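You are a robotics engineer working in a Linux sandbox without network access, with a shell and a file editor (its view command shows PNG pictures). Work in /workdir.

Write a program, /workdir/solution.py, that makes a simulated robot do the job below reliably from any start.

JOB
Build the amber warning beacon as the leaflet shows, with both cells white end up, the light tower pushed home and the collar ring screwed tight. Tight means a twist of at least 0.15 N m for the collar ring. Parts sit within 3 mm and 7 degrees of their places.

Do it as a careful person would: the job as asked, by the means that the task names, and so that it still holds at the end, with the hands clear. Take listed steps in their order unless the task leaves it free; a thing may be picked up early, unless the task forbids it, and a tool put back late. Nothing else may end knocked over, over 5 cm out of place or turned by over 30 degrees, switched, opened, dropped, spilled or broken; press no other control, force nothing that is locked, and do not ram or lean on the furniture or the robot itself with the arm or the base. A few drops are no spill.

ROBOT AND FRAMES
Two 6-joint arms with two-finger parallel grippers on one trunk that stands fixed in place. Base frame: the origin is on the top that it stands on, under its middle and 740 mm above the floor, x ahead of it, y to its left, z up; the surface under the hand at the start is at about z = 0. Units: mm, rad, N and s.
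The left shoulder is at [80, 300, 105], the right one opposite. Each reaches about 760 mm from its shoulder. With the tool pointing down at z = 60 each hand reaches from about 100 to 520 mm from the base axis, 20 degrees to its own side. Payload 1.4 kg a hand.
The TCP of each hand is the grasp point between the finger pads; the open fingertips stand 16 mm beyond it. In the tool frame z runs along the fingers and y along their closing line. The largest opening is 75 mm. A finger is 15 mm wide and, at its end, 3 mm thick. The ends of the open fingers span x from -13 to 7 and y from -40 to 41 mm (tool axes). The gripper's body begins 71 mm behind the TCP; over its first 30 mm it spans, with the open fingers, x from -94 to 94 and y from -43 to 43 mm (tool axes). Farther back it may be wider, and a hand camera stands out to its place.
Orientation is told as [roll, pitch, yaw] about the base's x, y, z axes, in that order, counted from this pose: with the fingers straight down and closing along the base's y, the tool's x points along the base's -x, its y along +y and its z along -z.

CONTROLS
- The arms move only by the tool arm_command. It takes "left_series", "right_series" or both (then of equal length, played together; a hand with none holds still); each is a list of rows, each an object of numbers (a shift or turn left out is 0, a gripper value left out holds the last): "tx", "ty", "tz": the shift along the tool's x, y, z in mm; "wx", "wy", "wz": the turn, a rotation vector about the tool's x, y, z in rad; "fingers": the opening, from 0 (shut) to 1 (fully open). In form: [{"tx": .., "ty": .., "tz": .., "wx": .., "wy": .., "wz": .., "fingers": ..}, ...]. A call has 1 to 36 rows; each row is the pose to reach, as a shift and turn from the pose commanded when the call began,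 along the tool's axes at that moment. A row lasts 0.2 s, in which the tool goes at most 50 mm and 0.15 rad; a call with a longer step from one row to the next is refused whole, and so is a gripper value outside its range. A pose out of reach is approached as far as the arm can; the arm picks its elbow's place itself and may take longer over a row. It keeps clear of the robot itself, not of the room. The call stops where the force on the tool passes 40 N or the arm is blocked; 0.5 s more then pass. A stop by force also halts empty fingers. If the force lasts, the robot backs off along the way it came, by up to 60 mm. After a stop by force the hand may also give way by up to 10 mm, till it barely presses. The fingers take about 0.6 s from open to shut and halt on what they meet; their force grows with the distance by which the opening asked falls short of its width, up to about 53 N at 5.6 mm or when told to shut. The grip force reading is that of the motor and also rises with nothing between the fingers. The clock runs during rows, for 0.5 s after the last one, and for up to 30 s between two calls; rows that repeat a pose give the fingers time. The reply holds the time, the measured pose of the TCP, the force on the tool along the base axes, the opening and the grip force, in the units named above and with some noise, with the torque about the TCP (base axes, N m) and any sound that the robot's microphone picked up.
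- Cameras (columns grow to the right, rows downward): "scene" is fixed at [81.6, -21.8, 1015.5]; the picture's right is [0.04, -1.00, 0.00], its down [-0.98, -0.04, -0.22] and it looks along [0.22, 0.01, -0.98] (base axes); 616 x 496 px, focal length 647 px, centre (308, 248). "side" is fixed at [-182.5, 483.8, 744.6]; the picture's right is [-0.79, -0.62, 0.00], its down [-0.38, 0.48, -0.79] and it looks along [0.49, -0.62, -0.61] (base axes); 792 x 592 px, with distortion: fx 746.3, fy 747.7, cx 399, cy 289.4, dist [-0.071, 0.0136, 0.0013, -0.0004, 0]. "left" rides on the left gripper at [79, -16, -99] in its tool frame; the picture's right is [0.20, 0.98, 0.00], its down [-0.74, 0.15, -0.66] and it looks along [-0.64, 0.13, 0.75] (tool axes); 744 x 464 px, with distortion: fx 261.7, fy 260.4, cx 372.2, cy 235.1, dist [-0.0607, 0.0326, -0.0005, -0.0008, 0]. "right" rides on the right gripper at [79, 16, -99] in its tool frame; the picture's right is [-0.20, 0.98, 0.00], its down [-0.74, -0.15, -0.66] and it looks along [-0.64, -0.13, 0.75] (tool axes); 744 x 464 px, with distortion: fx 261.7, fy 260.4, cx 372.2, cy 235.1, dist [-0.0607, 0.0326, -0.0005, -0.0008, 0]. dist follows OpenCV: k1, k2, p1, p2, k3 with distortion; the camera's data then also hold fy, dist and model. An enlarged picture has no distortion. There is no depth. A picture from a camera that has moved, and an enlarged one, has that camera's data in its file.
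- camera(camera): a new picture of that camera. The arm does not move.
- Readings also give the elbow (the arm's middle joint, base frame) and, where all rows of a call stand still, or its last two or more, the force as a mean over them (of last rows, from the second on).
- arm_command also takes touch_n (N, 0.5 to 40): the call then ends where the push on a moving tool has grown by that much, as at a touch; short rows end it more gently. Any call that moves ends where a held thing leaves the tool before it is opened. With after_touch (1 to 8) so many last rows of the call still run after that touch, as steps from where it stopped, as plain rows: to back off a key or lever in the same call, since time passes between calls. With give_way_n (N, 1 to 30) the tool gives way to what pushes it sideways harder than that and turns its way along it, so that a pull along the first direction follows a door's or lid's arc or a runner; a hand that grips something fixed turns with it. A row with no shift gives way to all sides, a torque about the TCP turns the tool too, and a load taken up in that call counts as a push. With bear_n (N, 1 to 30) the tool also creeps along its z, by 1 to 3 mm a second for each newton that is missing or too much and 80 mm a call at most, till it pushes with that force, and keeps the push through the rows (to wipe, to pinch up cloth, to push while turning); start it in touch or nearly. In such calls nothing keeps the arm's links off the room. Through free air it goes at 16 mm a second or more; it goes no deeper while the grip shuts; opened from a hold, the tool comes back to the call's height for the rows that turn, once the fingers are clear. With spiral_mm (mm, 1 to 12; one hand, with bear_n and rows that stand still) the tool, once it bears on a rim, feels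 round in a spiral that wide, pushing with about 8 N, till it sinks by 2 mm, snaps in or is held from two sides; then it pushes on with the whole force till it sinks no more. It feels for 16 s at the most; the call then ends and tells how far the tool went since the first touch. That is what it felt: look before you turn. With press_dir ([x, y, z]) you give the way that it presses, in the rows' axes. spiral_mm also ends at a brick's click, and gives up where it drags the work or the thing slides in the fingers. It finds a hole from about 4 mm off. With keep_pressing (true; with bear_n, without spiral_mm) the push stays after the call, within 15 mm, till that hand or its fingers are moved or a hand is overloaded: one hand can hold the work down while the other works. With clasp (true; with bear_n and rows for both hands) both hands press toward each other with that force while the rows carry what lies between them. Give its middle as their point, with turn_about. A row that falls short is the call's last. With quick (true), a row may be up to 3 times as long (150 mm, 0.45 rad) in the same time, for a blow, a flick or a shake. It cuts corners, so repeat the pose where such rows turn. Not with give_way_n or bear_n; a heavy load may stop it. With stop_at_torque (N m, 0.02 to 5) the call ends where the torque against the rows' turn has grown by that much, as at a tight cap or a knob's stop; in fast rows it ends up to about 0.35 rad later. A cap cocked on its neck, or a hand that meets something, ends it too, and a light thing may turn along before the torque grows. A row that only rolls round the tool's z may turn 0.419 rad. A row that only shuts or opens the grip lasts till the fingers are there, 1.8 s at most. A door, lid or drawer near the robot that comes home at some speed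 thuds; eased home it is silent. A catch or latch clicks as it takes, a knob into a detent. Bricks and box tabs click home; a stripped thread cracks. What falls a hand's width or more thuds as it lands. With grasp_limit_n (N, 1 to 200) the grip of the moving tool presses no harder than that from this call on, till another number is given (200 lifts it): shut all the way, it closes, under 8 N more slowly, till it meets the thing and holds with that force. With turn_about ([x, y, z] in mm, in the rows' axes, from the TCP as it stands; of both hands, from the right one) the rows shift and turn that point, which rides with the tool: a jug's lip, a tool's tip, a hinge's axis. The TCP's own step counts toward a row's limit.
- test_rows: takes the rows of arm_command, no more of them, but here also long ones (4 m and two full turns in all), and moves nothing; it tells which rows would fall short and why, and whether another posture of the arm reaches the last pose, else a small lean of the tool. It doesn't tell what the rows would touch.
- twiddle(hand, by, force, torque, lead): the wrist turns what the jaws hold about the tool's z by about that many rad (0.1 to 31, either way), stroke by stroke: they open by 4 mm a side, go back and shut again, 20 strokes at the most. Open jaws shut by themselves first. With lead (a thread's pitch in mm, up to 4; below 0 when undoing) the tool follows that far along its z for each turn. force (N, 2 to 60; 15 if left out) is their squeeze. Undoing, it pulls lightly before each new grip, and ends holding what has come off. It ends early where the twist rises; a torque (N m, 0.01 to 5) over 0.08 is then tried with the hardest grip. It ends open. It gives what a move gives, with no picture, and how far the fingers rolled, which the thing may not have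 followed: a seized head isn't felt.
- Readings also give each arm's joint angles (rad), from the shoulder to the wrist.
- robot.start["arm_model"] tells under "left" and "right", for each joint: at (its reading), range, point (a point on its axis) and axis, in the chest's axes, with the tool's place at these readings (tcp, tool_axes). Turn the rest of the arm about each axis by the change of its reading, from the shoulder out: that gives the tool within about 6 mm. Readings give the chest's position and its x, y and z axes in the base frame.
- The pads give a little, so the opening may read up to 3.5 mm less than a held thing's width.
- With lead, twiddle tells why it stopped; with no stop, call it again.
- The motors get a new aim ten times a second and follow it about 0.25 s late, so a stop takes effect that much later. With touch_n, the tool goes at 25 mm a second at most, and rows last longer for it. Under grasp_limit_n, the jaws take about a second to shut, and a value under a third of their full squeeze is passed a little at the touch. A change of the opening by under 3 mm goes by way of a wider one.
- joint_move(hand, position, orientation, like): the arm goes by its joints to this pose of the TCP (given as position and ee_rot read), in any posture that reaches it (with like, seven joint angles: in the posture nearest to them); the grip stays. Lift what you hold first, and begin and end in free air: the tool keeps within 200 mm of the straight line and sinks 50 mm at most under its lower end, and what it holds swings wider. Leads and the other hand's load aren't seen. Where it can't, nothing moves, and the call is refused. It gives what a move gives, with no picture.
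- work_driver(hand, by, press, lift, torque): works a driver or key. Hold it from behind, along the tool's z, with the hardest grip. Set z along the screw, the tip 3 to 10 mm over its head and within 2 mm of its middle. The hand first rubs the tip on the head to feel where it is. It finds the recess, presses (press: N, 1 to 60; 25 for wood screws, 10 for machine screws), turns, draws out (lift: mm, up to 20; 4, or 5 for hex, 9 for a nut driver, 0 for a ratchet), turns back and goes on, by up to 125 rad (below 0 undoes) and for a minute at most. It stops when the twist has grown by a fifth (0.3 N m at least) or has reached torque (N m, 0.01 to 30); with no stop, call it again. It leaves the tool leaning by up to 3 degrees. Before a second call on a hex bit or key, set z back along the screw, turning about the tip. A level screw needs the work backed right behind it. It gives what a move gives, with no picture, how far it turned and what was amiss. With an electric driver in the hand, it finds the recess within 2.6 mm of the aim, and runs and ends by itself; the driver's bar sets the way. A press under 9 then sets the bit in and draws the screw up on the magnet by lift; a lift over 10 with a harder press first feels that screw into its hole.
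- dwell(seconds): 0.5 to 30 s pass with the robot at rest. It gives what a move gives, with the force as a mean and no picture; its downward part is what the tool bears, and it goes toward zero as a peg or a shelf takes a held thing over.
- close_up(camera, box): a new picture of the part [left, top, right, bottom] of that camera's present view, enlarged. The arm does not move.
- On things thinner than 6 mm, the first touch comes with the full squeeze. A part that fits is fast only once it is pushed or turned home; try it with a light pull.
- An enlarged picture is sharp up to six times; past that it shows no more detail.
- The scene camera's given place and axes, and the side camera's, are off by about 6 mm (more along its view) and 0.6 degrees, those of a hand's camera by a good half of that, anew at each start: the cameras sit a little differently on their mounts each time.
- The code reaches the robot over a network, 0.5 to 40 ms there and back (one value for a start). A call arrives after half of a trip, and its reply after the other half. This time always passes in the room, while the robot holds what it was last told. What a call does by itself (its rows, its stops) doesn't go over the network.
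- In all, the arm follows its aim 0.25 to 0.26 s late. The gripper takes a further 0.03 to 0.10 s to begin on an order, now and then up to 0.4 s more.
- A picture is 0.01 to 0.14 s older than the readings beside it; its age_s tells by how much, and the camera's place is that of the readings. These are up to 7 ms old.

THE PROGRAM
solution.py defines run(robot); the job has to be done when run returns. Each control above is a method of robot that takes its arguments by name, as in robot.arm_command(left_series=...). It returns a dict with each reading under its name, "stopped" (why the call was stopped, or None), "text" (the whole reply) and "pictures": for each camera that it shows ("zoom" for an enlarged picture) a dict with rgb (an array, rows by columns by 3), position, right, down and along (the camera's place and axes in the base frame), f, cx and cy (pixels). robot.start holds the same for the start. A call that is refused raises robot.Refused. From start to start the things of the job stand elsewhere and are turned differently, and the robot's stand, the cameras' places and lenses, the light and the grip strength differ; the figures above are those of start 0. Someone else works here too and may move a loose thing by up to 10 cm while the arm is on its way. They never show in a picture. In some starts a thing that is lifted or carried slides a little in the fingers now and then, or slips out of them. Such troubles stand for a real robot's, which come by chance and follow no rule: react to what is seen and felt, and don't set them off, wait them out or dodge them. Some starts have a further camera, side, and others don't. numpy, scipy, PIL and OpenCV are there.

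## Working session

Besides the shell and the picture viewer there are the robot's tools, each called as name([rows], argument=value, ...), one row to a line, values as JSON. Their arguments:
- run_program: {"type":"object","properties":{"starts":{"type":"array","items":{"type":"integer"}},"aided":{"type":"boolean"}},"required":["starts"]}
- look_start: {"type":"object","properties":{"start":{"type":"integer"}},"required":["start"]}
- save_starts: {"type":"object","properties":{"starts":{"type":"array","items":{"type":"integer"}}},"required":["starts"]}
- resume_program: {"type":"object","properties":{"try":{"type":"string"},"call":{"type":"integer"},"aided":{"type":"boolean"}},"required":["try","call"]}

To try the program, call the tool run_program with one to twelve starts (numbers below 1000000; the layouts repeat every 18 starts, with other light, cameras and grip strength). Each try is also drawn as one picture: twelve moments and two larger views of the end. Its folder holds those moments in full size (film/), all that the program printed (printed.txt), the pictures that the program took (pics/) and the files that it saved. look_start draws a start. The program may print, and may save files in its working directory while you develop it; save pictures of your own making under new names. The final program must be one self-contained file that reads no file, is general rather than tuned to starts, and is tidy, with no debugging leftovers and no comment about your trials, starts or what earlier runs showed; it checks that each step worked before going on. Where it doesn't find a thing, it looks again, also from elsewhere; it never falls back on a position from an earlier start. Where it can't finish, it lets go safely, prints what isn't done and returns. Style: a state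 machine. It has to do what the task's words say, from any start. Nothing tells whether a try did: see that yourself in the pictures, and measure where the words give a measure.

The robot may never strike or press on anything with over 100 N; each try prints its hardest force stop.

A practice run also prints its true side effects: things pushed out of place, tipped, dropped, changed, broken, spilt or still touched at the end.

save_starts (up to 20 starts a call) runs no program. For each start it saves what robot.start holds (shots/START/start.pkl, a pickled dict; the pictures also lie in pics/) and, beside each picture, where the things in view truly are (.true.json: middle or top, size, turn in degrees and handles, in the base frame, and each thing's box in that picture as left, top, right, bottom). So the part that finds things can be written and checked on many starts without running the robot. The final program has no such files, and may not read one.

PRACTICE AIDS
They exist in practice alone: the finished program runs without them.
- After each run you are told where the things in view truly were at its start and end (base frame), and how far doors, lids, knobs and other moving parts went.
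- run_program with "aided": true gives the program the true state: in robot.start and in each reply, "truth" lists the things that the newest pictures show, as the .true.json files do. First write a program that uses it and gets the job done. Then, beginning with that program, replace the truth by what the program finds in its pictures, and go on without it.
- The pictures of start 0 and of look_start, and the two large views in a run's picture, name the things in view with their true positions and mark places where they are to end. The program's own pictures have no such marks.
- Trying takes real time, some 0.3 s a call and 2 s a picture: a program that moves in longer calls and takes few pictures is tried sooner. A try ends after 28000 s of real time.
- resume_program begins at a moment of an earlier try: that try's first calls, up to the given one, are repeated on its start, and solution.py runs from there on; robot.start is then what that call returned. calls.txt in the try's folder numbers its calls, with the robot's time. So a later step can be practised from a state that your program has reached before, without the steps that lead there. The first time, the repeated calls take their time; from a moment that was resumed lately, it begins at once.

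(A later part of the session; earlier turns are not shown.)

```bash
cd /workdir && cat src/60_skills.py
```

```text
# ---------------------------------------------------------------- looking, taking and putting

MIN_QUALITY, RECOGNISED, GOOD = 0.45, 0.55, 0.66
PINCH, FEEL = 0.95, 2.5
GIVE = 0.23
GRIP_DOUBT = np.array([0.5, 0.3, 0.5, 0.015, 0.03, 0.015])
SLIP_DOUBT = np.array([2.5, 0.6, 2.5, 0.03, 0.12, 0.03])
SEAT_DOUBT = np.array([1.0, 1.0, 2.0, 0.04, 0.04, 0.04])
ASKEW = np.array([4.0, 4.0, 4.0, 0.14, 0.14, 0.14])


def turned_doubt(spread, pose):
    """The covariance, in base axes, of deviations that are given along the axes of a pose."""
    axes = np.kron(np.eye(2), pose[:3, :3])
    return (axes * spread ** 2) @ axes.T


def find_askew(view, shape, result):
    """Tries whether a thing that fits poorly has tilted; gives the better fit."""
    if result.quality >= GOOD:
        return result
    tilted = find(view, shape, result.pose, np.diag(ASKEW ** 2))
    return tilted if tilted.quality > max(result.quality + 0.15, RECOGNISED) else result


def find_turn(view, shape, result):
    """Tries every turn of a thing that is round but for its small features; gives the best fit."""
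    spread = [1, 1, 1, 0.01, 0.01, 0.1]
    poses = [fit(view, shape, result.pose @ upright(0 * UP, yaw), spread).pose for yaw in np.arange(0, shape.period, 15 * DEG)]
    return max([result] + [fit(view, shape, pose, spread, 1.0) for pose in poses], key=lambda result: result.quality)


def end_for_end(pose):
    middle = apply(pose, UP * TOWER_HEIGHT / 2)
    return upright(middle, np.pi) @ shifted(pose, -middle)


def blades_seen(view, pose):
    """The tower's ends differ only by its blades. Tells how well a view bears them out: from -1, where they are
    missing, over 0, where they would be hidden, to 1."""
    points = apply(pose, BLADE_POINTS)
    shown = ~view.hidden(points, [(SHAPES["tower"], pose)] + view.screens)
    yellow = view.read(view.logs, view.project(points)[None])[0] @ CUES["yellow"]
    return float((np.clip(4 * yellow - 1.6, -1, 1) * shown).mean())


def over(pose, height, part):
    """The pose of the tool at which the part that it holds is so high over a pose."""
    return shifted(pose, UP * height) @ inverse(part.local)


class Hands:
    """The skills that the job is made of."""

    def __init__(self, link):
        self.link = link
        self.arms = [Arm(link, "right"), Arm(link, "left")]
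        self.world, self.calibration = World(self.arms), Calibration(self.arms)
        self.planner, self.base = Planner(self.world), self.world.base
        self.grip, self.width, self.pinched = None, None, PINCH_WIDTH - 0.7

    def look(self, arm, *parts, astray=0.0):
        """Measures parts in one enlarged picture; `astray` allows for their having moved by so many mm.
        Gives their poses as they are seen from the hand, and None for a part that is not seen."""
        extra = np.diag((astray * np.array([1, 1, 0.2, 0.002, 0.002, 0.03]) / 3) ** 2)
        doubts = {part: self.doubt(arm, part) + extra for part in parts}
        pad = 2 + 3 * np.sqrt(max(max(doubt[0, 0], doubt[1, 1]) for doubt in doubts.values()))
        view, tool = arm.snap(np.vstack([part.points for part in parts]), pad), arm.pose
        fingers, results = arm.fingers, {}
        for part, doubt in doubts.items():
            view.screens = [fingers] + [(other.shape, other.pose) for other in self.world.around(part, part.middle)
                                        if other.margin < 5 and not (part.rough and other.parent is part)]
            expected = results[part.parent].pose @ part.local if part.parent in results else part.pose
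            if part.parent is self.base and self.base not in results:
                doubt = doubt + self.doubt(arm, self.base)
            result = self.recognise(view, part, doubt) if part.rough else find(view, part.shape, expected, doubt)
            if part.parent or part.kind == "seal":
                level, result = result, find_askew(view, part.shape, result)
                if result is not level and not part.parent:
                    part.rest(result.pose, ASKEW)
            elif part.kind == "tower" and blades_seen(view, end_for_end(result.pose)) > blades_seen(view, result.pose) + 0.6:
                continue
            if result.quality >= (RECOGNISED if part.rough else MIN_QUALITY):
                results[part] = result
        seen = {part: inverse(tool) @ result.pose for part, result in results.items()}
        for part, result in results.items():
            result.pose = arm.pose @ seen[part]
            if part is arm.held:
                seen[part] = self.update_grip(arm, result)
            elif part.mark is not None:
                shift = (result.pose - part.pose)[:2, 3]
                if shift @ np.linalg.solve((doubts[part] - extra)[:2, :2], shift) > 9:
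                    part.rest(levelled(part.mark.guess, result.pose), NUDGED)
                self.calibration.add(arm, part.mark, result)
                part.margin = 0.0
        return [arm.pose @ seen[part] if part in seen else None for part in parts]

    def recognise(self, view, part, doubt):
        """Finds out how a part rests that only the fixed cameras have seen."""
        place = part.middle
        poses = [posed(part.shape, posture, place, yaw_of(part.pose @ inverse(posture))) for posture in POSTURES[part.kind]]
        results = [find(view, self.world.figure(part), pose, doubt) for pose in poses]
        merits = [result.quality - 0.03 * rank for rank, result in enumerate(results)]
        if part.kind == "tower":
            results += [fit(view, part.shape, end_for_end(result.pose), doubt, 1.0) for result in results]
            merits = [result.quality * (1 + 0.3 * blades_seen(view, result.pose)) - 0.03 * (rank % 2)
                      for rank, result in enumerate(results)]
        result = results[np.argmax(merits)]
        pose = min(poses, key=lambda pose: norm((pose - result.pose)[2] * [30, 30, 30, 1]))
        if part is self.base:
            result = find_turn(view, self.world.figure(part), result)
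        pose = levelled(pose, result.pose)
        part.rest(shifted(pose, place - middle_of(part.shape, pose)), part.mark.spread)
        return result

    def doubt(self, arm, part):
        if part.mark is not None:
            return self.calibration.doubt(arm, part.mark)
        return turned_doubt(SLIP_DOUBT, arm.pose) if part is arm.held else np.diag(SEAT_DOUBT ** 2)

    def update_grip(self, arm, result):
        """Weighs a sighting of the held part against how it was taken. A part that has slid is taken as seen."""
        tool = arm.pose
        prior, noise = turned_doubt(GRIP_DOUBT, tool), fit_noise(result, arm.camera[:3, 3])
        change = twist_to(tool @ self.grip, result.pose)
        weighed = np.linalg.solve(prior + noise, change)
        if change @ weighed > 20:
            self.grip = arm.held.local = inverse(tool) @ result.pose
        else:
            arm.held.local = inverse(tool) @ nudged(tool @ self.grip, prior @ weighed)
        return arm.held.local

    def must_see(self, arm, *parts, besides=()):
        """Gives the poses of parts, after a wider search if need be. Parts `besides` them may be hidden."""
        for astray in (0, 15):
            poses = self.look(arm, *besides, *parts, astray=astray)[len(besides):]
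            missing = [part for part, pose in zip(parts, poses) if pose is None]
            if not missing:
                return poses
        raise Missing(missing[0])

    def visit(self, arm, viewpoint):
        self.world.travel(arm, viewpoint, FULL_OPENING)
        if len(arm.mount_fixes) < 4:
            arm.find_fingers()

    def inspect(self, *parts):
        """Looks at parts from close by, from one side after another; gives their poses as they are seen."""
        missing = parts[0]
        for arm in sorted(self.arms, key=lambda arm: not arm.calibrated):
            viewpoints = list(itertools.islice(self.planner.viewpoints(arm, parts[0]), 0, 9, 4))
            for number, viewpoint in enumerate(viewpoints):
                self.visit(arm, viewpoint)
                poses = self.look(arm, *parts, astray=8 * number)
                missing = next((part for part, pose in zip(parts, poses) if pose is None), None)
                if missing is None:
                    if not arm.calibrated:
                        self.calibrate(arm, parts[0])
                    return poses
            if viewpoints:
                break
        raise Missing(missing)

    def calibrate(self, arm, part):
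        """Looks at a part from several sides."""
        for yaw in (-0.9, 0.9, 0.0):
            viewpoint = next(self.planner.viewpoints(arm, part, [yaw]), None)
            if viewpoint is not None:
                self.visit(arm, viewpoint)
                self.must_see(arm, part)
        if not arm.mount_fixes:
            raise Setback(f"the {arm.side} hand's camera does not make out the fingers")
        arm.calibrated = True

    def surround(self, arm, part, grasp):
        """Brings the open fingers down round a part, look by look; gives its pose."""
        planned = part.pose
        self.world.travel(arm, shifted(planned @ grasp.approach, UP * grasp.rise), grasp.opening)
        arm.open_to(grasp.opening)
        pose, = self.must_see(arm, part)
        if norm(twist_to(planned, part.pose)[:5] * [0.6, 0.6, 1, 30, 30]) > 6:
            raise Setback(f"the {part.kind} does not lie as was thought")
        if norm(twist_to(arm.pose, shifted(pose @ grasp.approach, UP * grasp.rise))[:3]) > 1.5:
            arm.glide(shifted(pose @ grasp.approach, UP * grasp.rise), tolerance=2.0)
        arm.glide(shifted(pose @ grasp.approach, UP * 4))
        pose, = self.must_see(arm, part)
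        arm.glide(pose @ grasp.approach, step=3, tolerance=0.8)
        pose, = self.must_see(arm, part)
        if norm(twist_to(arm.pose, pose @ grasp.approach)[:3]) > 3:
            raise Setback(f"the fingers are not round the {part.kind}")
        return pose if part.mark is None else nudged(pose, 0.5 * twist_to(pose, part.pose))

    def pick(self, arm, part, grasp):
        pose = self.surround(arm, part, grasp)
        if part.kind == "seal":
            arm.push(arm.pose, FEEL, arm.pose[:3, 3], rows=2)
        self.close(arm, grasp.span, HANDLING[part.kind].force)
        if not max(grasp.width - 5, 0.2 * grasp.width) < arm.opening < grasp.width + 2.5:
            arm.open_to(grasp.opening)
            raise Missing(part)
        part.ride(arm, pose @ grasp.approach @ inverse(grasp.local))
        part.local[:3, 3] -= [0, apply(part.local, grasp.local[:3, 3])[1], 0]
        arm.held, self.grip, self.width = part, part.local, arm.opening
        arm.rise(grasp.rise, step=8)
        self.must_see(arm, part)

    def unseat(self, arm, part, grasp, spot):
        """Lifts the seal ring off its boss and lets it down over a spot close by. A pinch does not hold it for long,
        so this is done without a pause."""
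        pose = self.surround(arm, part, grasp)
        self.pinch(arm)
        start, shift = arm.pose, (spot - part.pose)[:3, 3]
        for step, pace in ((UP * PINCH_LIFT, 45), (shift * [1, 1, 0] + UP * PINCH_LIFT, 25), (shift, 12)):
            arm.glide(shifted(start, step), pace)
        self.release(arm, 12)
        part.rest(upright(spot[:3, 3] - UP * (PINCH_DEPTH + 2.7)), ROUGH)
        self.withdraw(arm)
        if all(self.look(arm, part)[0] is None for _ in range(2)):
            part.rest(pose, ROUGH)
            raise Setback(f"the {part.kind} has not come off its boss")

    def close(self, arm, width, force):
        """Closes the fingers on something this wide."""
        arm.stay(2, width + 4.5)
        arm.stay(1, 0, grasp_limit_n=force)

    def pinch(self, arm):
        """Closes the fingers anew until they barely press; the seal ring squashes and slides out of a firmer grip."""
        for attempt in range(24):
            arm.stay(2, PINCH_WIDTH + 4.5)
            forces = []
            for fingers in (self.pinched, None, None):
                arm.stay(1, fingers)
                forces.append(arm.grip_force)
            force = np.mean(forces[1:])
            if PINCH - 0.55 < force < PINCH + 0.55 + 0.03 * attempt and forces[0] < force + 1:
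                return
            self.pinched = np.clip(self.pinched + np.clip((force - PINCH) / 11, -0.1, 0.3), PINCH_WIDTH - 2.2, PINCH_WIDTH + 0.8)

    def holds(self, arm):
        """Whether the part that was taken is still between the fingers."""
        return arm.opening > max(self.width - 4, self.width / 2)

    def release(self, arm, spare):
        """Opens the fingers by so much; the grip is let off before its limit is lifted."""
        opening, arm.held = min(arm.opening + spare, FULL_OPENING), None
        arm.stay(2, opening)
        arm.stay(1, opening, grasp_limit_n=NO_LIMIT)
        arm.open_to(opening)

    def withdraw(self, arm):
        """Draws the hand, with what it holds, straight up until it is above everything that is close to it."""
        load = arm.held and (arm.held.shape, arm.held.local)
        hand = self.world.hand(arm, arm.joints, arm.opening, load)
        near = [part for part in self.world.parts if not carried_by(part, [arm]) and not part.lost
                and norm(part.middle[:2] - arm.pose[:2, 3]) < 50]
        height = max([part.points[:, 2].max() for part in near], default=20) + 12 - lowest(hand)
        if height > 0:
            arm.rise(height)

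    def put_down(self, arm, spot):
        part = arm.held
        self.world.travel(arm, over(spot, HOVER, part))
        self.look(arm, part)
        arm.glide(over(spot, 4, part))
        arm.glide(over(spot, -0.5, part), step=2, adapt=False)
        self.release(arm, min(HANDLING[part.kind].spare, 12))
        part.rest(spot, NUDGED * [2, 2, 1, 1, 1, 2])
        self.withdraw(arm)
        self.must_see(arm, part)

    def target(self, arm, part):
        """Looks at the held part and at what it goes on, and gives its seat as seen from the hand. The board is of
        no help when it is seen edge on."""
        if part.kind == "tower" and unit(arm.camera[:3, 3] - part.pose[:3, 3])[2] > 0.4:
            board = self.world.part("board")
            pose, _ = self.must_see(arm, board, part, besides=[self.base])
            turn = np.pi * round((yaw_of(part.seat) - yaw_of(board.local)) / np.pi)
            return upright(apply(pose, UP * SOCKET_TOP), yaw_of(pose) + turn)
        return self.must_see(arm, self.base, part)[0] @ part.seat

    def align(self, arm, part, height, tolerance, bias=0.0):
        """Corrects, look by look, until the held part is right over its seat, shifted by `bias`; gives that place."""
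        lever = {"board": 14, "tower": 4}.get(part.kind, 0)
        for _ in range(10):
            target = shifted(self.target(arm, part), bias)
            twist = twist_to(part.pose, shifted(target, UP * height))
            if norm(twist[:2]) + lever * abs(twist[5]) < tolerance and abs(twist[2]) < 1.8 and norm(twist[3:5]) < 0.035:
                return target
            if self.planner.strain(arm, over(target, height, part), arm.opening, 0.2, skip=[part]) == np.inf:
                raise Setback(f"the {part.kind} cannot be brought over its seat as it is held")
            arm.glide(over(target, height, part), step=5)
            tolerance *= 1.12
        raise Setback(f"the {part.kind} cannot be lined up with its seat")

    def insert(self, arm, part, release):
        """Lowers the held part, step by step and under the eye of the hand's camera, to `release` mm over its seat."""
        *stops, last = HANDLING[part.kind].stops
        self.world.travel(arm, over(self.base.pose @ part.seat, stops[0], part))
        for height, below in zip(stops, stops[1:] + [last]):
            arm.glide(over(self.align(arm, part, height, 1.5 if height == stops[0] else 0.9), below, part), step=5)
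        target = self.enter(arm, part) if HANDLING[part.kind].entry else self.align(arm, part, last, 0.45)
        if (part.pose - target)[2, 3] > release + 0.5:
            arm.glide(over(target, release, part), step=2, adapt=False)
        self.unsettle()

    def enter(self, arm, part):
        """Lowers the held part past the rim on which it could catch, and gives its seat. If it does catch, its
        height is known, which tells how far the camera has misjudged it along the line of sight."""
        handling, misjudged, sight = HANDLING[part.kind], 0.0, 0 * UP
        for feel in (0, 0, 1.2, -1.2, 2.4, -2.4):
            target = self.align(arm, part, handling.stops[-1], 0.45, (misjudged + feel) * sight * [1, 1, 0])
            arm.glide(over(target, handling.entry - 5.3, part), step=1.5, adapt=False)
            seat = self.target(arm, part)
            height, sight = (part.pose - seat)[2, 3], unit(part.pose[:3, 3] - arm.camera[:3, 3])
            if height < handling.entry - 2:
                return target
            misjudged = np.clip((height - handling.entry) / sight[2], -1.5, 1.5)
            arm.rise(handling.stops[-1] + 1 - height, step=3)
        raise Setback(f"the {part.kind} does not go in")

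    def unsettle(self):
        """The base has been touched, and may stand a little differently now."""
        self.base.rest(levelled(self.base.mark.guess, self.base.pose), NUDGED)
        self.base.margin = 0.0

    def press_home(self, arm, pose):
        """Pushes straight down on the thing at this pose, harder and harder; tells whether it was heard to snap in."""
        start, point, self.link.sounds = arm.pose, pose[:3, 3], []

        def level():
            return frame([*start[:2, 3], arm.pose[2, 3] - 0.5], start[:3, :3])

        for force in (3, 6, 8, 10, 12, 14, 17, 20):
            arm.push(level(), force, point)
            if self.link.sounds:
                arm.push(level(), force + 4, point)
                break
        arm.push(shifted(level(), UP * (0.5 + GIVE * force)), 0, point)
        return any("snap" in sound or "click" in sound for sound in self.link.sounds)

    def plug(self, arm, part):
        """Pushes the held tower home; tells whether it snapped in. Blades that stand beside their slots are slid
        about. They are not lifted, because they take the board along as soon as they are in."""
        start, axes = arm.pose, (self.base.pose @ part.seat)[:3, :2]
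        for shift in ((0, 0), (0, 2.2), (0, -2.2), (3, 0), (-3, 0)):
            if any(shift):
                arm.push(frame([*(start[:3, 3] + axes @ shift)[:2], arm.pose[2, 3]], start[:3, :3]), 1.5, part.pose[:3, 3])
            if self.press_home(arm, part.pose):
                return True
        return False

    def press_on(self, arm, part):
        """Pushes a part home with the fingertips on its top."""
        yaws, top = self.planner.stroke(arm), self.world.top(part)
        self.world.travel(arm, self.planner.astride(yaws[len(yaws) // 2], top + 14), 3)
        for height in (6, 0.5):
            axis = upright(self.must_see(arm, self.base, part)[1][:3, 3] * [1, 1, 0])
            arm.glide(self.planner.astride(yaws[len(yaws) // 2], top + height, axis), step=3)
        self.press_home(arm, shifted(axis, UP * top))
        self.unsettle()
        self.withdraw(arm)

    def set_on_thread(self, arm, part):
        """Lets the held collar sink until it rests on the thread."""
        start = arm.pose
        for _ in range(3):
            arm.push(frame([*start[:2, 3], arm.pose[2, 3] - 1.5], start[:3, :3]), 2, part.pose[:3, 3], rows=2)
        arm.push(frame([*start[:2, 3], arm.pose[2, 3] + 0.5], start[:3, :3]), 0, part.pose[:3, 3], rows=1)

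    def straddle(self, arm, yaw, tips, opening):
        """Brings the open fingers down on both sides of the beacon; gives the base's pose as seen from there."""
        outward, tool = self.planner.outward(arm), arm.pose
        height, now = tool[2, 3] - FINGERTIP, outward + wrapped(yaw_of(tool @ frame(rotation=TOOL_DOWN)) - outward)
        if norm(twist_to(tool, self.planner.astride(now, height))[[0, 1, 3, 4]] * [1, 1, 50, 50]) < 6:
            arm.open_to(opening)
            yaws = np.linspace(now, yaw, int(abs(yaw - now) / (7.5 * DEG)) + 2)[1:]
            path = [arm.joints_for(self.planner.astride(between, height)) for between in yaws]
            if any(q is None for q in path) or arm.play(path):
                raise Setback(f"the {arm.side} hand could not turn about the beacon")
        else:
            self.withdraw(arm)
            self.world.travel(arm, self.planner.astride(yaw, self.world.top(self.base) + 8), opening)
            arm.open_to(opening)
        for tolerance in (None, 0.8) if arm.pose[2, 3] - FINGERTIP > tips + 10 else (0.8,):
            pose = upright(self.must_see(arm, self.base)[0][:3, 3])
            arm.glide(self.planner.astride(yaw, tips + (0 if tolerance else 8), pose), step=8, tolerance=tolerance)
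        return pose

    def centre_seal(self, arm):
        """Closes the fingers lightly on the thread below the seal ring, which pushes it to the middle; twice, crosswise."""
        yaws = self.planner.stroke(arm)
        for index in (max(len(yaws) // 2 - 7, 0), min(len(yaws) // 2 + 8, len(yaws) - 1)):
            self.straddle(arm, yaws[index], 41, 70)
            arm.stay(1, 0, grasp_limit_n=8)
            self.release(arm, 20)
            self.unsettle()
        arm.rise(34)


# ---------------------------------------------------------------- screwing the collar

FREE_PRESS, HARD_PRESS = 8.0, 21.0
SNUG, JAMMED, TIGHT, AMPLE = 0.09, 0.2, 0.24, 0.34
COLLAR_HOME = 35.0


class Screwing:
    """Turns the collar stroke by stroke. The hand presses down so that the mat holds the base, and the twist is
    told by how far the soft wrist trails its aim, less what it trails while the collar runs free."""

    def __init__(self, hands, arm):
        self.hands, self.arm, self.planner = hands, arm, hands.planner
        self.collar, self.base = hands.world.part("collar"), hands.base
        self.free_lags, self.turned, self.axis = [], 0.0, None

    def height(self):
        """Measures the collar; gives the height of its foot on the base."""
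        base, collar = self.hands.must_see(self.arm, self.base, self.collar)
        self.collar.local = self.collar.seat = frame(UP * (inverse(base) @ collar)[2, 3])
        return self.collar.local[2, 3]

    def take(self, yaw):
        self.axis = self.hands.straddle(self.arm, yaw, self.collar.local[2, 3] + HANDLING["collar"].tips, 71)
        self.hands.close(self.arm, HANDLING["collar"].width, NO_LIMIT)
        if abs(self.arm.opening - HANDLING["collar"].width) > 4:
            self.leave()
            raise Setback("the fingers did not close on the collar")

    def leave(self):
        """Takes the press and the twist off, and lets go."""
        arm = self.arm
        yaw, tips = yaw_of(arm.pose @ frame(rotation=TOOL_DOWN)), arm.pose[2, 3] - FINGERTIP - self.axis[2, 3]
        q = arm.joints_for(self.planner.astride(yaw, tips + 1, self.axis))
        arm.play([arm.joints if q is None else q] * 2, adapt=False)
        self.hands.release(arm, 13.5)
        self.hands.unsettle()

    def turn(self, yaws, press):
        """Turns through these yaws; gives the twist in N m by which the wrist then trails, clockwise."""
        arm, tips = self.arm, self.arm.pose[2, 3] - FINGERTIP - self.axis[2, 3] - 0.3
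        path = [arm.joints_for(self.planner.astride(yaw, tips, self.axis)) for yaw in yaws]
        if any(q is None for q in path) or arm.play([arm.straining(q, press, self.axis[:3, 3]) for q in path], adapt=False):
            self.leave()
            raise Setback("the hand was stopped while it turned the collar")
        return STIFFNESS[5] * (arm.solve(arm.command, strict=False)[5] - arm.joints[5])

    def twist(self, lag):
        return lag - (np.median(self.free_lags) if len(self.free_lags) > 3 else 0.15)

    def run_down(self):
        """One stroke; tells whether the collar has begun to bind."""
        yaws, binds = self.planner.stroke(self.arm), False
        self.take(yaws[0])
        for piece in np.array_split(yaws[1:], round(len(yaws) / 6)):
            lag = self.turn(piece, FREE_PRESS if self.turned > np.pi else FREE_PRESS / 2)
            self.turned += len(piece) * 6 * DEG
            binds = self.twist(lag) > (SNUG if self.collar.local[2, 3] < COLLAR_HOME + 1.8 else JAMMED)
            if binds:
                break
            self.free_lags.append(lag)
        self.leave()
        return binds

    def back_off(self):
        """Undoes the collar until it has dropped back to the start of the thread."""
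        while self.turned > -np.pi / 2:
            yaws = self.planner.stroke(self.arm)[::-1]
            self.take(yaws[0])
            for piece in np.array_split(yaws[1:], 3):
                self.turn(piece, FREE_PRESS)
            self.leave()
            self.turned -= abs(yaws[-1] - yaws[0])
        self.turned = 0.0

    def tighten(self):
        """Turns on in small steps under a hard press; gives the twist that the collar has taken."""
        yaws, twists = self.planner.stroke(self.arm), [0.0]
        start = yaws[max(len(yaws) // 2 - 5, 0)]
        self.take(start)
        for press in np.linspace(0, HARD_PRESS, 4)[1:]:
            self.turn([start] * 2, press)
        for yaw in np.arange(start, max(start - 64 * DEG, yaws[-1]), -4 * DEG)[1:]:
            twists.append(self.twist(self.turn([yaw] * 2, HARD_PRESS)))
            if min(twists[-2:]) > AMPLE or sum(twist > TIGHT for twist in twists) > 4:
                break
        self.turn([yaw_of(self.arm.pose @ frame(rotation=TOOL_DOWN))] * 2, HARD_PRESS / 2)
        self.leave()
        return float(np.mean(twists[-2:]))
```

```bash
cd /workdir && cat src/50_plan.py
```

```text
# ---------------------------------------------------------------- choosing grasps and places

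class Handling:
    """How a kind of part is taken and put in: its width, the height of the fingertips above its foot (`lying`: along
    it), how much wider the fingers open to take it and to leave it, and their force. On the way down it is lined up
    at the heights `stops` above its seat, it could catch on a rim at `entry`, and it is let go at one of `releases`."""

    def __init__(self, width, tips, spare, clear, force, stops=(), entry=None, releases=(0,), lying=None):
        self.width, self.tips, self.spare, self.clear, self.force = width, tips, spare, clear, force
        self.stops, self.entry, self.releases, self.lying = stops, entry, releases, lying


HANDLING = {
    "base": Handling(54.6, 22.0, 20, 20, 25),
    "cell": Handling(15.0, 18.0, 16, 4.5, 20, (26, 18), NECK_TOP - WELL_FLOOR, (3, 7, 10), lying=19.5),
    "board": Handling(12.0, 4.6, 16, 5, 20, (20, 11), POST_TIP - POST_SHOULDER),
    "tower": Handling(13.0, 14.0, 16, 5, 30, (22, 12.5), None, (3,), lying=10.5),
    "seal": Handling(4.4, 1.3, 14, 3.2, 38, (64, 30), None, (22, 28)),
    "lens": Handling(44.0, 22.0, 20, 12, 15, (62, 24, 7), 3.3, lying=42.0),
    "collar": Handling(58.5, 8.0, 16, 13, 35, (72, 44, 14), 10, (1,)),
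}
PINCH_WIDTH, PINCH_DEPTH, PINCH_LIFT, SLAB_SPOT = 49.7, 6.3, 20.0, np.array([80.0, 0, HOLDER_TOP])
TIP_EDGE, TIP_HALF = np.array([1.15, 0, FINGERTIP]), 5.85
YAWS, SKEWS, HOVER = np.arange(24) * 15 * DEG, np.array([0, -13, 13, -26, 26]) * DEG, 25.0


class Grasp:
    """The pose of the tool in a part's frame, at the `approach` and (`local`) once the closing fingers have turned
    the part by `skew`. Grasps of one `family` lead to the same choice of poses at the seat."""

    def __init__(self, part, tip, yaw, pitch, width, cost, family, skew=0.0):
        turn = rot(UP * yaw) @ rot([0, pitch, 0]) @ TOOL_DOWN
        tool = frame(tip + UP * TIP_HALF * abs(np.sin(pitch)) - turn @ TIP_EDGE, turn)
        self.local, self.width, self.family = inverse(part.pose) @ tool, width, family
        self.approach = inverse(part.pose) @ upright(tip, skew) @ frame(-tip) @ tool
        self.cost = cost + 12 * max(abs(self.local[2, 1]) - 0.05, 0) + 5 * abs(skew)
        handling, self.span = HANDLING[part.kind], width + 26 * abs(skew)
        self.opening = min(self.span + (handling.clear if part.parent else handling.spare), FULL_OPENING)
        self.rise = max(part.points[:, 2].max() - tip[2], 0) + 14


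def grasps(part, final=False):
    """The ways of taking a part as it is or, if `final`, for putting it on its seat. The seal ring is taken by its
    wall; round its boss there is no room for that, and it is pinched from outside."""
    handling, pose, skews = HANDLING[part.kind], part.pose, [0.0] if part.parent else SKEWS
    if part.lying:
        footward = np.arctan2(-pose[1, 2], -pose[0, 2])
        tip = apply(pose, UP * handling.lying) * [1, 1, 0] + UP * max(pose[2, 3] - 5.0, 1.8)
        return [Grasp(part, tip, footward + back * np.pi, pitch * DEG, handling.width,
                      abs(pitch - (35 if back else -35)) / 30 + 3 * back, (back, pitch), skew)
                for skew in skews for back in (0, 1) for pitch in (-35, -30, -24, -18, -12, -6, 0, 12, 24, 30, 35)]
    tip, pitches = pose[:3, 3] + UP * handling.tips, (0, -12, -24, -35, 15)
    if part.on_boss and not final:
        tip[2] = max(pose[2, 3] - PINCH_DEPTH, HOLDER_TOP + 1.3)
        return [Grasp(part, tip, yaw, pitch * DEG, PINCH_WIDTH, abs(pitch) / 25, (yaw, pitch)) for yaw in YAWS for pitch in pitches]
    if part.kind == "seal":
        return [Grasp(part, apply(pose @ upright(0 * UP, yaw), [0, side * SEAL_WALL, handling.tips]), yaw_of(pose) + yaw,
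                      pitch * DEG, handling.width, abs(pitch) / 15, (side, pitch))
                for yaw in YAWS for side in (-1, 1) for pitch in pitches]
    if part.kind in ("board", "tower"):
        widths = (12.0, 17.0) if part.kind == "board" else (13.0, 13.0)
        return [Grasp(part, tip, yaw_of(pose) + k * np.pi / 2, pitch * DEG, widths[k % 2], abs(pitch) / 25, (k, pitch), skew)
                for skew in skews for k in range(4) for pitch in pitches]
    return [Grasp(part, tip, yaw_of(pose) + yaw, pitch * DEG, handling.width, abs(pitch) / 25,
                  (yaw, pitch) if part.shape.period else pitch) for yaw in YAWS for pitch in pitches]


class Plan:
    """An arm takes a part by `grasp` and puts it at `seat` on the base, or else down at `spot` on the table."""

    def __init__(self, arm, grasp, seat=None, release=0.0, spot=None):
        self.arm, self.grasp, self.seat, self.release, self.spot = arm, grasp, seat, release, spot


class Planner:
    def __init__(self, world):
        self.world, self.arms, self.base = world, world.arms, world.base

    def strain(self, arm, tool, opening, gap, load=None, skip=()):
        """How awkward a pose of the tool is; infinite where it is out of reach or nearer than `gap` to anything.
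        Postures near those in which something went wrong count as more awkward."""
        q = arm.joints_for(tool, 3 * DEG)
        if q is None or lowest(self.world.hand(arm, q, opening)) < 1.2:
            return np.inf
        room = self.world.room(arm, q, opening, load, skip)
        if room < gap:
            return np.inf
        return (2 * max(0, 1 - arm.slack(q) / (20 * DEG)) ** 2 + 2 * max(0, 1 - room / (4 * gap)) ** 2
                + 0.15 * abs(q[5]) + 0.15 * abs(q[4])
                + sum(np.exp(-norm(q - failed) ** 2 / 0.1) for other, failed in self.world.shunned if other is arm))

    def pick_cost(self, arm, part, tool, grasp):
        """The fingertips may come close to what the part rests on, be that the base or the holder."""
        gap, skip = 0.5 if part.parent else 3.0, [part]
        if part.kind == "seal" and (part.on_boss or self.strain(arm, tool, grasp.opening, 0.5, skip=skip) < np.inf):
            skip.append(self.world.holder)
        cost = grasp.cost + self.strain(arm, tool, grasp.opening, gap, skip=skip)
        if cost < np.inf:
            cost += 0.3 * self.strain(arm, shifted(tool, UP * grasp.rise), grasp.opening, 1.5 * gap, skip=skip)
            cost += self.screening(part, tool @ inverse(grasp.local), (tool @ arm.mount)[:3, 3])
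        return cost

    def screening(self, part, pose, eye):
        """How much it counts that other things hide a part at this pose from an eye."""
        centre, shares = apply(pose, part.shape.cloud.mean(0)), np.linspace(0.3, 0.9, 12)
        line = eye + shares[:, None] * (centre - eye)
        gaps = [(other.shape.distance(apply(inverse(other.pose), line)) / shares).min()
                for other in self.world.around(part, centre) if not carried_by(part, [other, other.parent])
                and not carried_by(other, [part]) and (part.kind, other.kind) != ("seal", "holder")]
        return float(np.clip(2 - min(gaps, default=np.inf) / 5, 0, 3))

    def seats(self, part):
        """Where a part may go, in the base's frame."""
        fitted = [other for other in self.world.parts if other.fitted]
        if part.kind == "cell":
            taken = [other.local[0, 3] for other in fitted if other.kind == "cell"]
            places = [(x, 0, WELL_FLOOR) for x in (-WELL_X, WELL_X) if all(abs(x - other) > 5 for other in taken)]
        else:
            places = [(0, 0, SEAT_HEIGHTS[part.kind])]
        return [upright(place, yaw) for place in places for yaw in ((0, np.pi) if part.shape.period else YAWS)]

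    def best_seat(self, arm, part, local, width, enough=0.0, gap=1.0):
        """The cost, seat and height of release that suit a part held with the tool at `local`."""
        handling, best = HANDLING[part.kind], (np.inf, None, None)
        opening = min(width + handling.clear, FULL_OPENING)
        for seat, (rank, release) in itertools.product(self.seats(part), enumerate(handling.releases)):
            tool = self.base.pose @ seat @ local
            cost = 0.5 * rank
            if cost < best[0]:
                cost += self.strain(arm, shifted(tool, UP * release), opening, gap, skip=[part])
            if cost < best[0]:
                cost += 0.3 * self.strain(arm, shifted(tool, UP * handling.stops[0]), opening, 2 * gap, skip=[part])
            if cost < best[0]:
                best = cost, seat, release
            if best[0] < enough:
                break
        return best

    def picks(self, part, arms):
        """The best way of taking a part for each arm and family of grasps, as (cost, arm, grasp), best first."""
        best = {}
        for arm, grasp in itertools.product(arms, grasps(part)):
            cost = self.pick_cost(arm, part, part.pose @ grasp.approach, grasp) + arm.handicap
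            if cost < best.get((arm, grasp.family), [np.inf])[0]:
                best[arm, grasp.family] = cost, arm, grasp
        return sorted(best.values(), key=first)

    def direct(self, part):
        """The best plan that takes a part from where it is to its seat, if there is one."""
        best = np.inf, None
        for cost, arm, grasp in self.picks(part, self.arms):
            if cost < best[0]:
                more, seat, release = self.best_seat(arm, part, grasp.local, grasp.width)
                if cost + more < best[0]:
                    best = cost + more, Plan(arm, grasp, seat, release)
        return best

    def spots(self, part, ideal):
        """Free places on the table, those nearest to `ideal` first."""
        reach = np.linalg.norm(part.points[:, :2] - part.pose[:2, 3], axis=1).max()
        places = np.array([(x, y, 2.0) for x in range(130, 421, 15) for y in range(-480, 121, 15)], float)
        for thing in self.world.fixtures + self.world.obstacles + self.world.parts:
            if not carried_by(thing, [part]):
                places = places[thing.shape.distance(apply(inverse(thing.pose), places)) > reach + thing.margin + 20]
        return places[np.argsort(np.linalg.norm(places[:, :2] - ideal[:2], axis=1))] * [1, 1, 0]

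    def moved(self, part, place, turn):
        """The pose of a part when it is turned and set down at another place on the table."""
        height = part.pose[2, 3] if part.lying else 0.0
        return frame(place + UP * height, rot(UP * turn) @ part.pose[:3, :3])

    def finals(self, part, within=0.0):
        """The grasps by which a part can be put on its seat, as (cost, arm, grasp): the best, and all within so much."""
        options = [(grasp.cost + arm.handicap, arm, grasp) for arm, grasp in itertools.product(self.arms, grasps(part, True))]
        seat_costs, found, best = {}, [], np.inf
        for cost, arm, grasp in sorted(options, key=first):
            if cost > best + within:
                break
            if (arm, grasp.family) not in seat_costs:
                seat_costs[arm, grasp.family] = self.best_seat(arm, part, grasp.local, grasp.width, enough=0.5)[0]
            found.append((cost + seat_costs[arm, grasp.family], arm, grasp))
            best = min(best, found[-1][0])
        return sorted((item for item in found if item[0] < min(best + within + 1e-6, np.inf)), key=first)

    def carry(self, part, picks, pose, limit):
        """The best of these picks by which a part can also be set down at `pose`, as a plan."""
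        costs = [(cost + self.pick_cost(arm, part, pose @ grasp.local, grasp) - grasp.cost, arm, grasp)
                 for cost, arm, grasp in picks]
        cost, arm, grasp = min(costs, key=first, default=(np.inf, None, None))
        return Plan(arm, grasp, spot=pose) if cost < np.inf and cost < picks[0][0] + limit else None

    def staged(self, part):
        """A plan that sets a part down where and how it can be taken straight to its seat, if there is one."""
        finals, picks = self.finals(part, 0.3), self.picks(part, self.arms)[:4]
        finals = finals[::max(1, len(finals) // 6)]
        for limit in (0.8, 2.0, 6.0) if finals and picks else ():
            foot = finals[0][1].foot
            ideal = foot + unit((part.pose[:3, 3] - foot) * [1, 1, 0]) * 310
            for place, turn in itertools.product(self.spots(part, ideal)[:120:4], sorted(wrapped(YAWS), key=abs)):
                pose = self.moved(part, place, turn)
                if any(self.pick_cost(arm, part, pose @ grasp.local, grasp) < grasp.cost + limit for _, arm, grasp in finals):
                    plan = self.carry(part, picks, pose, limit)
                    if plan:
                        return plan
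        return None

    def unseating(self, part):
        """A plan that takes the seal ring from its boss straight across to the holder's slab, or else to the table."""
        holder, picks = self.world.holder, self.picks(part, self.arms)[:30]
        slab = [] if holder.lost else [apply(holder.pose, SLAB_SPOT)]
        for limit, place in itertools.product((2.5, 6.0), slab + list(self.spots(part, part.middle)[:40:4])):
            shift = place + UP * (PINCH_DEPTH + 2.7) - part.pose[:3, 3]
            way = [share * shift * [1, 1, 0] + UP * PINCH_LIFT for share in (0.25, 0.5, 0.75, 1)] + [shift]
            for cost, arm, grasp in picks:
                tools = (shifted(part.pose @ grasp.local, step) for step in way)
                if all(cost + self.strain(arm, tool, grasp.opening, 3, skip=[part, holder]) < picks[0][0] + limit for tool in tools):
                    return Plan(arm, grasp, spot=shifted(part.pose, shift))
        return None

    def aside(self, arm, part):
        """A free place at which the held part can be laid down, or else be let go as it is, close to the table."""
        spots = self.spots(part, arm.foot + unit((part.middle - arm.foot) * [1, 1, 0]) * 300)[:160:8]
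        as_held, opening = shifted(part.pose, -UP * part.points[:, 2].min()), min(arm.opening + 12, FULL_OPENING)
        postures = [posture for posture in POSTURES[part.kind] if posture[2, 3] < 10] + [as_held]
        for posture, drop, place, yaw in itertools.product(postures, (0, 4, 10), spots, YAWS):
            spot = shifted(posed(part.shape, posture, place, yaw), UP * drop)
            if all(self.strain(arm, shifted(spot, UP * height) @ inverse(part.local), opening, 3, skip=[part]) < 2
                   for height in (0, HOVER)):
                return spot
        raise Setback(f"no place to lay the {part.kind} down")

    def astride(self, yaw, tips, base=None):
        """The tool pointing down along the beacon's axis, with the fingertips at this height."""
        turn, base = rot(UP * yaw) @ TOOL_DOWN, self.base.pose if base is None else base
        return frame(apply(base, UP * tips) - turn @ TIP_EDGE, turn)

    def outward(self, arm):
        return float(np.arctan2(*(self.base.pose[:3, 3] - arm.foot)[1::-1]))

    def free_yaws(self, arm):
        """The longest run of yaws, in clockwise order, through which the hand can turn astride the beacon."""
        yaws = self.outward(arm) + np.arange(120, -121, -6) * DEG
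        runs = itertools.groupby(yaws, lambda yaw: self.strain(arm, self.astride(yaw, 45), 72, 8, skip=[self.base]) < np.inf)
        return max((list(run) for free, run in runs if free), key=len, default=[])

    def stroke(self, arm):
        yaws = self.free_yaws(arm)
        if len(yaws) < 12:
            raise Setback("no room to turn the hand about the beacon")
        return yaws

    def hemmed_in(self, part):
        """Whether there is no easy way to take a part."""
        return all(self.pick_cost(arm, part, part.pose @ grasp.approach, grasp) > grasp.cost + 2.5
                   for arm, grasp in itertools.product(self.arms, grasps(part)))

    def site_cost(self, pose, parts, limit=np.inf):
        """How awkward it is to fit these parts with the base at this pose. Near the trunk the arm has little room."""
        base, mark = self.base, self.base.mark
        base.mark = Landmark(pose, NUDGED)
        strokes = len(self.free_yaws(self.arms[0]))
        total = 4 * max(0, 1 - strokes / 34) + max(0, 260 - norm(pose[:2, 3])) / 60 if strokes > 15 else np.inf
        for part in sorted(parts, key=lambda part: not part.lying):
            if total < limit:
                total += min(map(first, self.finals(part)), default=np.inf) + 8 * self.hemmed_in(part)
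        base.mark = mark
        return total

    def site(self, parts):
        """A plan that sets the base where these parts are easier to fit; None if it stands well enough."""
        base, picks = self.base, self.picks(self.base, self.arms)
        best = self.site_cost(base.pose, parts) - 1.2, None
        if not picks or best[0] < 0.4 * len(parts) - 1.2:
            return None
        foot, here = self.arms[0].foot, base.pose[:3, 3] * [1, 1, 0]
        ideal = foot + unit((here - foot) * [1, 1, 0]) * 285
        for place, side in itertools.product([here, *self.spots(base, ideal)[:240:6]], (-30 * DEG, 30 * DEG)):
            turn = wrapped(np.arctan2(*(place - foot)[1::-1]) + side - yaw_of(base.pose), np.pi)
            pose, effort = self.moved(base, place, turn), norm(place - here) / 300
            cost = effort + self.site_cost(pose, parts, best[0] - effort)
            plan = self.carry(base, picks[:12], pose, 2.0) if cost < best[0] else None
            if plan:
                best = cost, plan
        return best[1]

    def viewpoints(self, arm, part, yaws=(0, -0.7, 0.7, -1.4, 1.4)):
        """Poses of the tool from which the hand's camera sees a part well, the best first."""
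        target = part.middle + UP * self.world.top(part)
        outward = np.arctan2(*(target - arm.foot)[1::-1])
        for gap, yaw, pitch in itertools.product((40, 60, 85), yaws, (0, -18, -35, -50)):
            turn = rot(UP * (outward + yaw)) @ rot([0, pitch * DEG, 0]) @ TOOL_DOWN
            tool = frame(target - turn @ [12, 0, FINGERTIP + gap], turn)
            if self.strain(arm, tool, FULL_OPENING, 12) < 3:
                yield tool
```

```bash
cd /workdir && cat src/70_job.py
```

```text
# ---------------------------------------------------------------- the job

EASY, PATIENCE, STAMINA = 2.8, 6, 30


class Job:
    """The state machine. Each state is a method that gives the next one; `decide` picks the step that is due."""

    def __init__(self, robot):
        self.hands = Hands(Link(robot))
        self.world, self.planner, self.base = self.hands.world, self.hands.planner, self.hands.base
        self.survey = Survey(self.hands.link, self.world)
        self.screwing = Screwing(self.hands, self.world.arms[0])
        self.sited = self.tight = False
        self.placed, self.setback, self.tries = None, None, 0
        self.visits, self.setbacks, self.stagings = (collections.Counter() for _ in range(3))

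    def run(self):
        state = self.begin
        while state is not None:
            stage = len(self.waiting), state.__name__
            self.visits[stage] += 1
            if self.setbacks[stage] >= PATIENCE or (self.visits[stage] > STAMINA and state != self.decide):
                state = self.finish
            try:
                state = state()
            except Setback as setback:
                print(f"{state.__name__}: {setback}")
                self.setback, state = setback, self.recover
                self.setbacks[stage] += 1

    @property
    def waiting(self):
        """The parts that are still to be fitted, in the leaflet's order."""
        return [part for part in self.world.parts if part.kind in SEAT_HEIGHTS and not part.fitted]

    @property
    def due(self):
        """The part whose turn it is; of the two cells, one that is at hand."""
        alike = [part for part in self.waiting if part.kind == self.waiting[0].kind]
        return min(alike, key=lambda part: (part.lost, part.parent is None), default=None)

    @property
    def holding(self):
        return next((arm for arm in self.world.arms if arm.held), None)

    def begin(self):
        for arm in self.world.arms:
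            arm.find_fingers()
        self.survey.locate()
        self.world.park()
        return self.decide

    def decide(self):
        due, arm = self.due, self.holding
        if arm and not self.base.lost:
            return self.fit if arm.held is due and self.tries < 2 and not self.base.rough else self.set_aside
        if not arm and any(part.rough and not part.lost for part in self.world.parts):
            return self.measure
        if self.base.lost or (due and due.lost):
            return self.search
        if self.placed:
            return self.check
        if due is None:
            return self.finish if self.tight else self.screw
        if not self.sited:
            return self.site
        return self.unseat if due.on_boss else self.fetch

    def search(self):
        self.survey.locate()
        for part in (self.base, self.due):
            if part and part.lost:
                self.survey.refuted.clear()
                raise Setback(f"the {part.kind} is nowhere to be seen")
        return self.decide

    def measure(self):
        """Looks from close by at one of the things that have only been seen from afar."""
        hand = self.world.arms[0].pose[:3, 3]
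        part = min((part for part in self.world.parts if part.rough and not part.lost),
                   key=lambda part: (part is not self.base, norm(part.middle - hand)))
        try:
            self.hands.inspect(part)
        except Missing:
            self.survey.refuted.append((part.kind, part.middle))
            raise
        if part.on_boss:
            self.survey.find_holder(part)
        return self.decide

    def site(self):
        """Sets the base where the hand can fit every part and turn the collar."""
        plan = None if self.world.part("tower").fitted else self.planner.site([p for p in self.waiting if not p.lost])
        if plan is None or self.carry_out(plan, self.base):
            self.sited = True
        return self.decide

    def unseat(self):
        """Moves the seal ring off its boss, to where it can be taken by its wall."""
        part = self.due
        plan = self.planner.unseating(part)
        if plan is None:
            self.sited = False
            raise Setback(f"no way to take the {part.kind} off its boss")
        if plan.arm.calibrated:
            self.hands.unseat(plan.arm, part, plan.grasp, plan.spot)
        else:
            self.hands.calibrate(plan.arm, part)
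        return self.decide

    def fetch(self):
        """Takes the part that is due; if it cannot go to its seat as it lies, it is laid down better first."""
        part = self.due
        cost, plan = self.planner.direct(part)
        if cost > EASY and (plan is None or self.stagings[part] < 1):
            plan = self.planner.staged(part) or plan
        if plan is None or self.stagings[part] > PATIENCE:
            self.sited = False
            raise Setback(f"no way to take the {part.kind} to its place")
        if self.carry_out(plan, part) and plan.spot is not None:
            self.stagings[part] += 1
        return self.decide

    def carry_out(self, plan, part):
        """Takes a part as planned, and lays it down if the plan says so. An arm is calibrated before its first use."""
        if not plan.arm.calibrated:
            self.hands.calibrate(plan.arm, part)
            return False
        self.tries = 0
        self.survey.refuted.clear()
        self.hands.pick(plan.arm, part, plan.grasp)
        if plan.spot is not None:
            self.hands.put_down(plan.arm, plan.spot)
        return True

    def set_aside(self):
        arm = self.holding
        self.sited &= arm.held is not self.base
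        self.hands.put_down(arm, self.planner.aside(arm, arm.held))
        return self.decide

    def fit(self):
        hands, arm = self.hands, self.holding
        part = arm.held
        self.tries += 1
        cost, part.seat, release = self.planner.best_seat(arm, part, inverse(part.local), arm.opening, gap=0.4)
        if cost == np.inf:
            return self.set_aside
        hands.insert(arm, part, release)
        home = part.kind != "tower" or hands.plug(arm, part)
        if part.kind == "collar":
            hands.set_on_thread(arm, part)
        hands.release(arm, HANDLING[part.kind].clear)
        part.ride(self.base, self.base.pose @ part.seat)
        self.placed = part
        hands.withdraw(arm)
        return self.check if home and part.kind != "seal" else self.settle

    def settle(self):
        """Presses the tower home, or centres the seal ring so that it drops onto its shoulder."""
        self.tries += 1
        if self.placed.kind == "tower":
            self.hands.press_on(self.world.arms[0], self.placed)
        else:
            self.hands.centre_seal(self.world.arms[0])
        return self.check

    def check(self):
        """Looks whether the part that was put in sits in its place. If it does not, the tower and the seal ring are
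        settled again; any other part is taken again as it is."""
        part = self.placed
        base, pose = self.hands.inspect(self.base, part)
        error = twist_to(base @ part.seat, pose)
        part.fitted = norm(error[:2]) < 2.8 and -4 < error[2] < 2.2 and norm(error[3:5]) < 7 * DEG
        if part.kind in ("tower", "seal") and not part.fitted and self.tries < PATIENCE:
            return self.settle
        self.placed = None
        if not part.fitted:
            part.local = inverse(base) @ pose
            raise Setback(f"the {part.kind} does not sit in its place")
        self.world.shunned.clear()
        return self.decide

    def screw(self):
        if not self.screwing.run_down():
            if self.screwing.turned > 10 * np.pi:
                raise Setback("the collar does not take the thread")
            self.screwing.height()
            return self.decide
        if self.screwing.height() > COLLAR_HOME + 2.5:
            self.screwing.back_off()
            raise Setback("the collar binds before it is home")
        return self.tighten

    def tighten(self):
        twist = self.screwing.tighten()
        self.tight = twist > TIGHT and abs(self.screwing.height() - COLLAR_HOME) < 2.5
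        if twist > 2 * SNUG and not self.tight:
            raise Setback("the collar is not tight yet")
        return self.decide

    def recover(self):
        """Takes stock after a setback: what has left the hand, what has gone missing; then the hand is drawn clear."""
        arm, missing, self.setback = self.holding, getattr(self.setback, "part", None), None
        self.world.shunned += [(arm, arm.joints) for arm in self.world.arms]
        if arm and not self.hands.holds(arm):
            self.dropped(arm, arm.held)
        elif missing and not carried_by(missing, self.world.arms):
            self.miss(missing)
        for arm in self.world.arms:
            self.hands.withdraw(arm)
        return self.decide

    def dropped(self, arm, part):
        """A part has left the hand. It is looked for in its seat if it was over that, or else on the table below."""
        self.hands.release(arm, HANDLING[part.kind].width + 4 - arm.opening)
        if part.seat is not None and norm(part.middle - self.base.middle) < 20:
            part.ride(self.base, self.base.pose @ part.seat)
            self.placed = part
        else:
            part.rest(posed(part.shape, POSTURES[part.kind][0], part.middle, yaw_of(part.pose)), ROUGH)
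            self.sited &= part is not self.base

    def miss(self, part):
        """A part was not seen where it should be. First it is given a closer look, then it is searched for."""
        if part.fitted:
            part.fitted, self.placed = False, part
            return
        lost = part.rough or part.parent is not None
        part.rest(part.pose, ROUGH)
        part.lost = lost
        self.sited &= part is not self.base
        self.placed = None if part is self.placed else self.placed

    def finish(self):
        """Lays down what is still held, takes the hands away, and tells how the job stands."""
        for step in (self.set_aside, self.recover, self.set_aside, self.recover, self.retreat):
            try:
                if self.holding or step == self.retreat:
                    step()
            except Setback as setback:
                print(setback)
        undone = [f"fitting the {part.kind}" for part in self.waiting] + ["tightening the collar"] * (not self.tight)
        print("Not done: " + ", ".join(undone) if undone else "The beacon is built.")

    def retreat(self):
        for arm in self.world.arms:
            self.hands.withdraw(arm)
        arm = self.world.arms[0]
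        self.world.travel(arm, max((arm.lookout(*lookout) for lookout in LOOKOUTS),
                                   key=lambda q: self.world.room(arm, q, FULL_OPENING)))


def run(robot):
    Job(robot).run()
```

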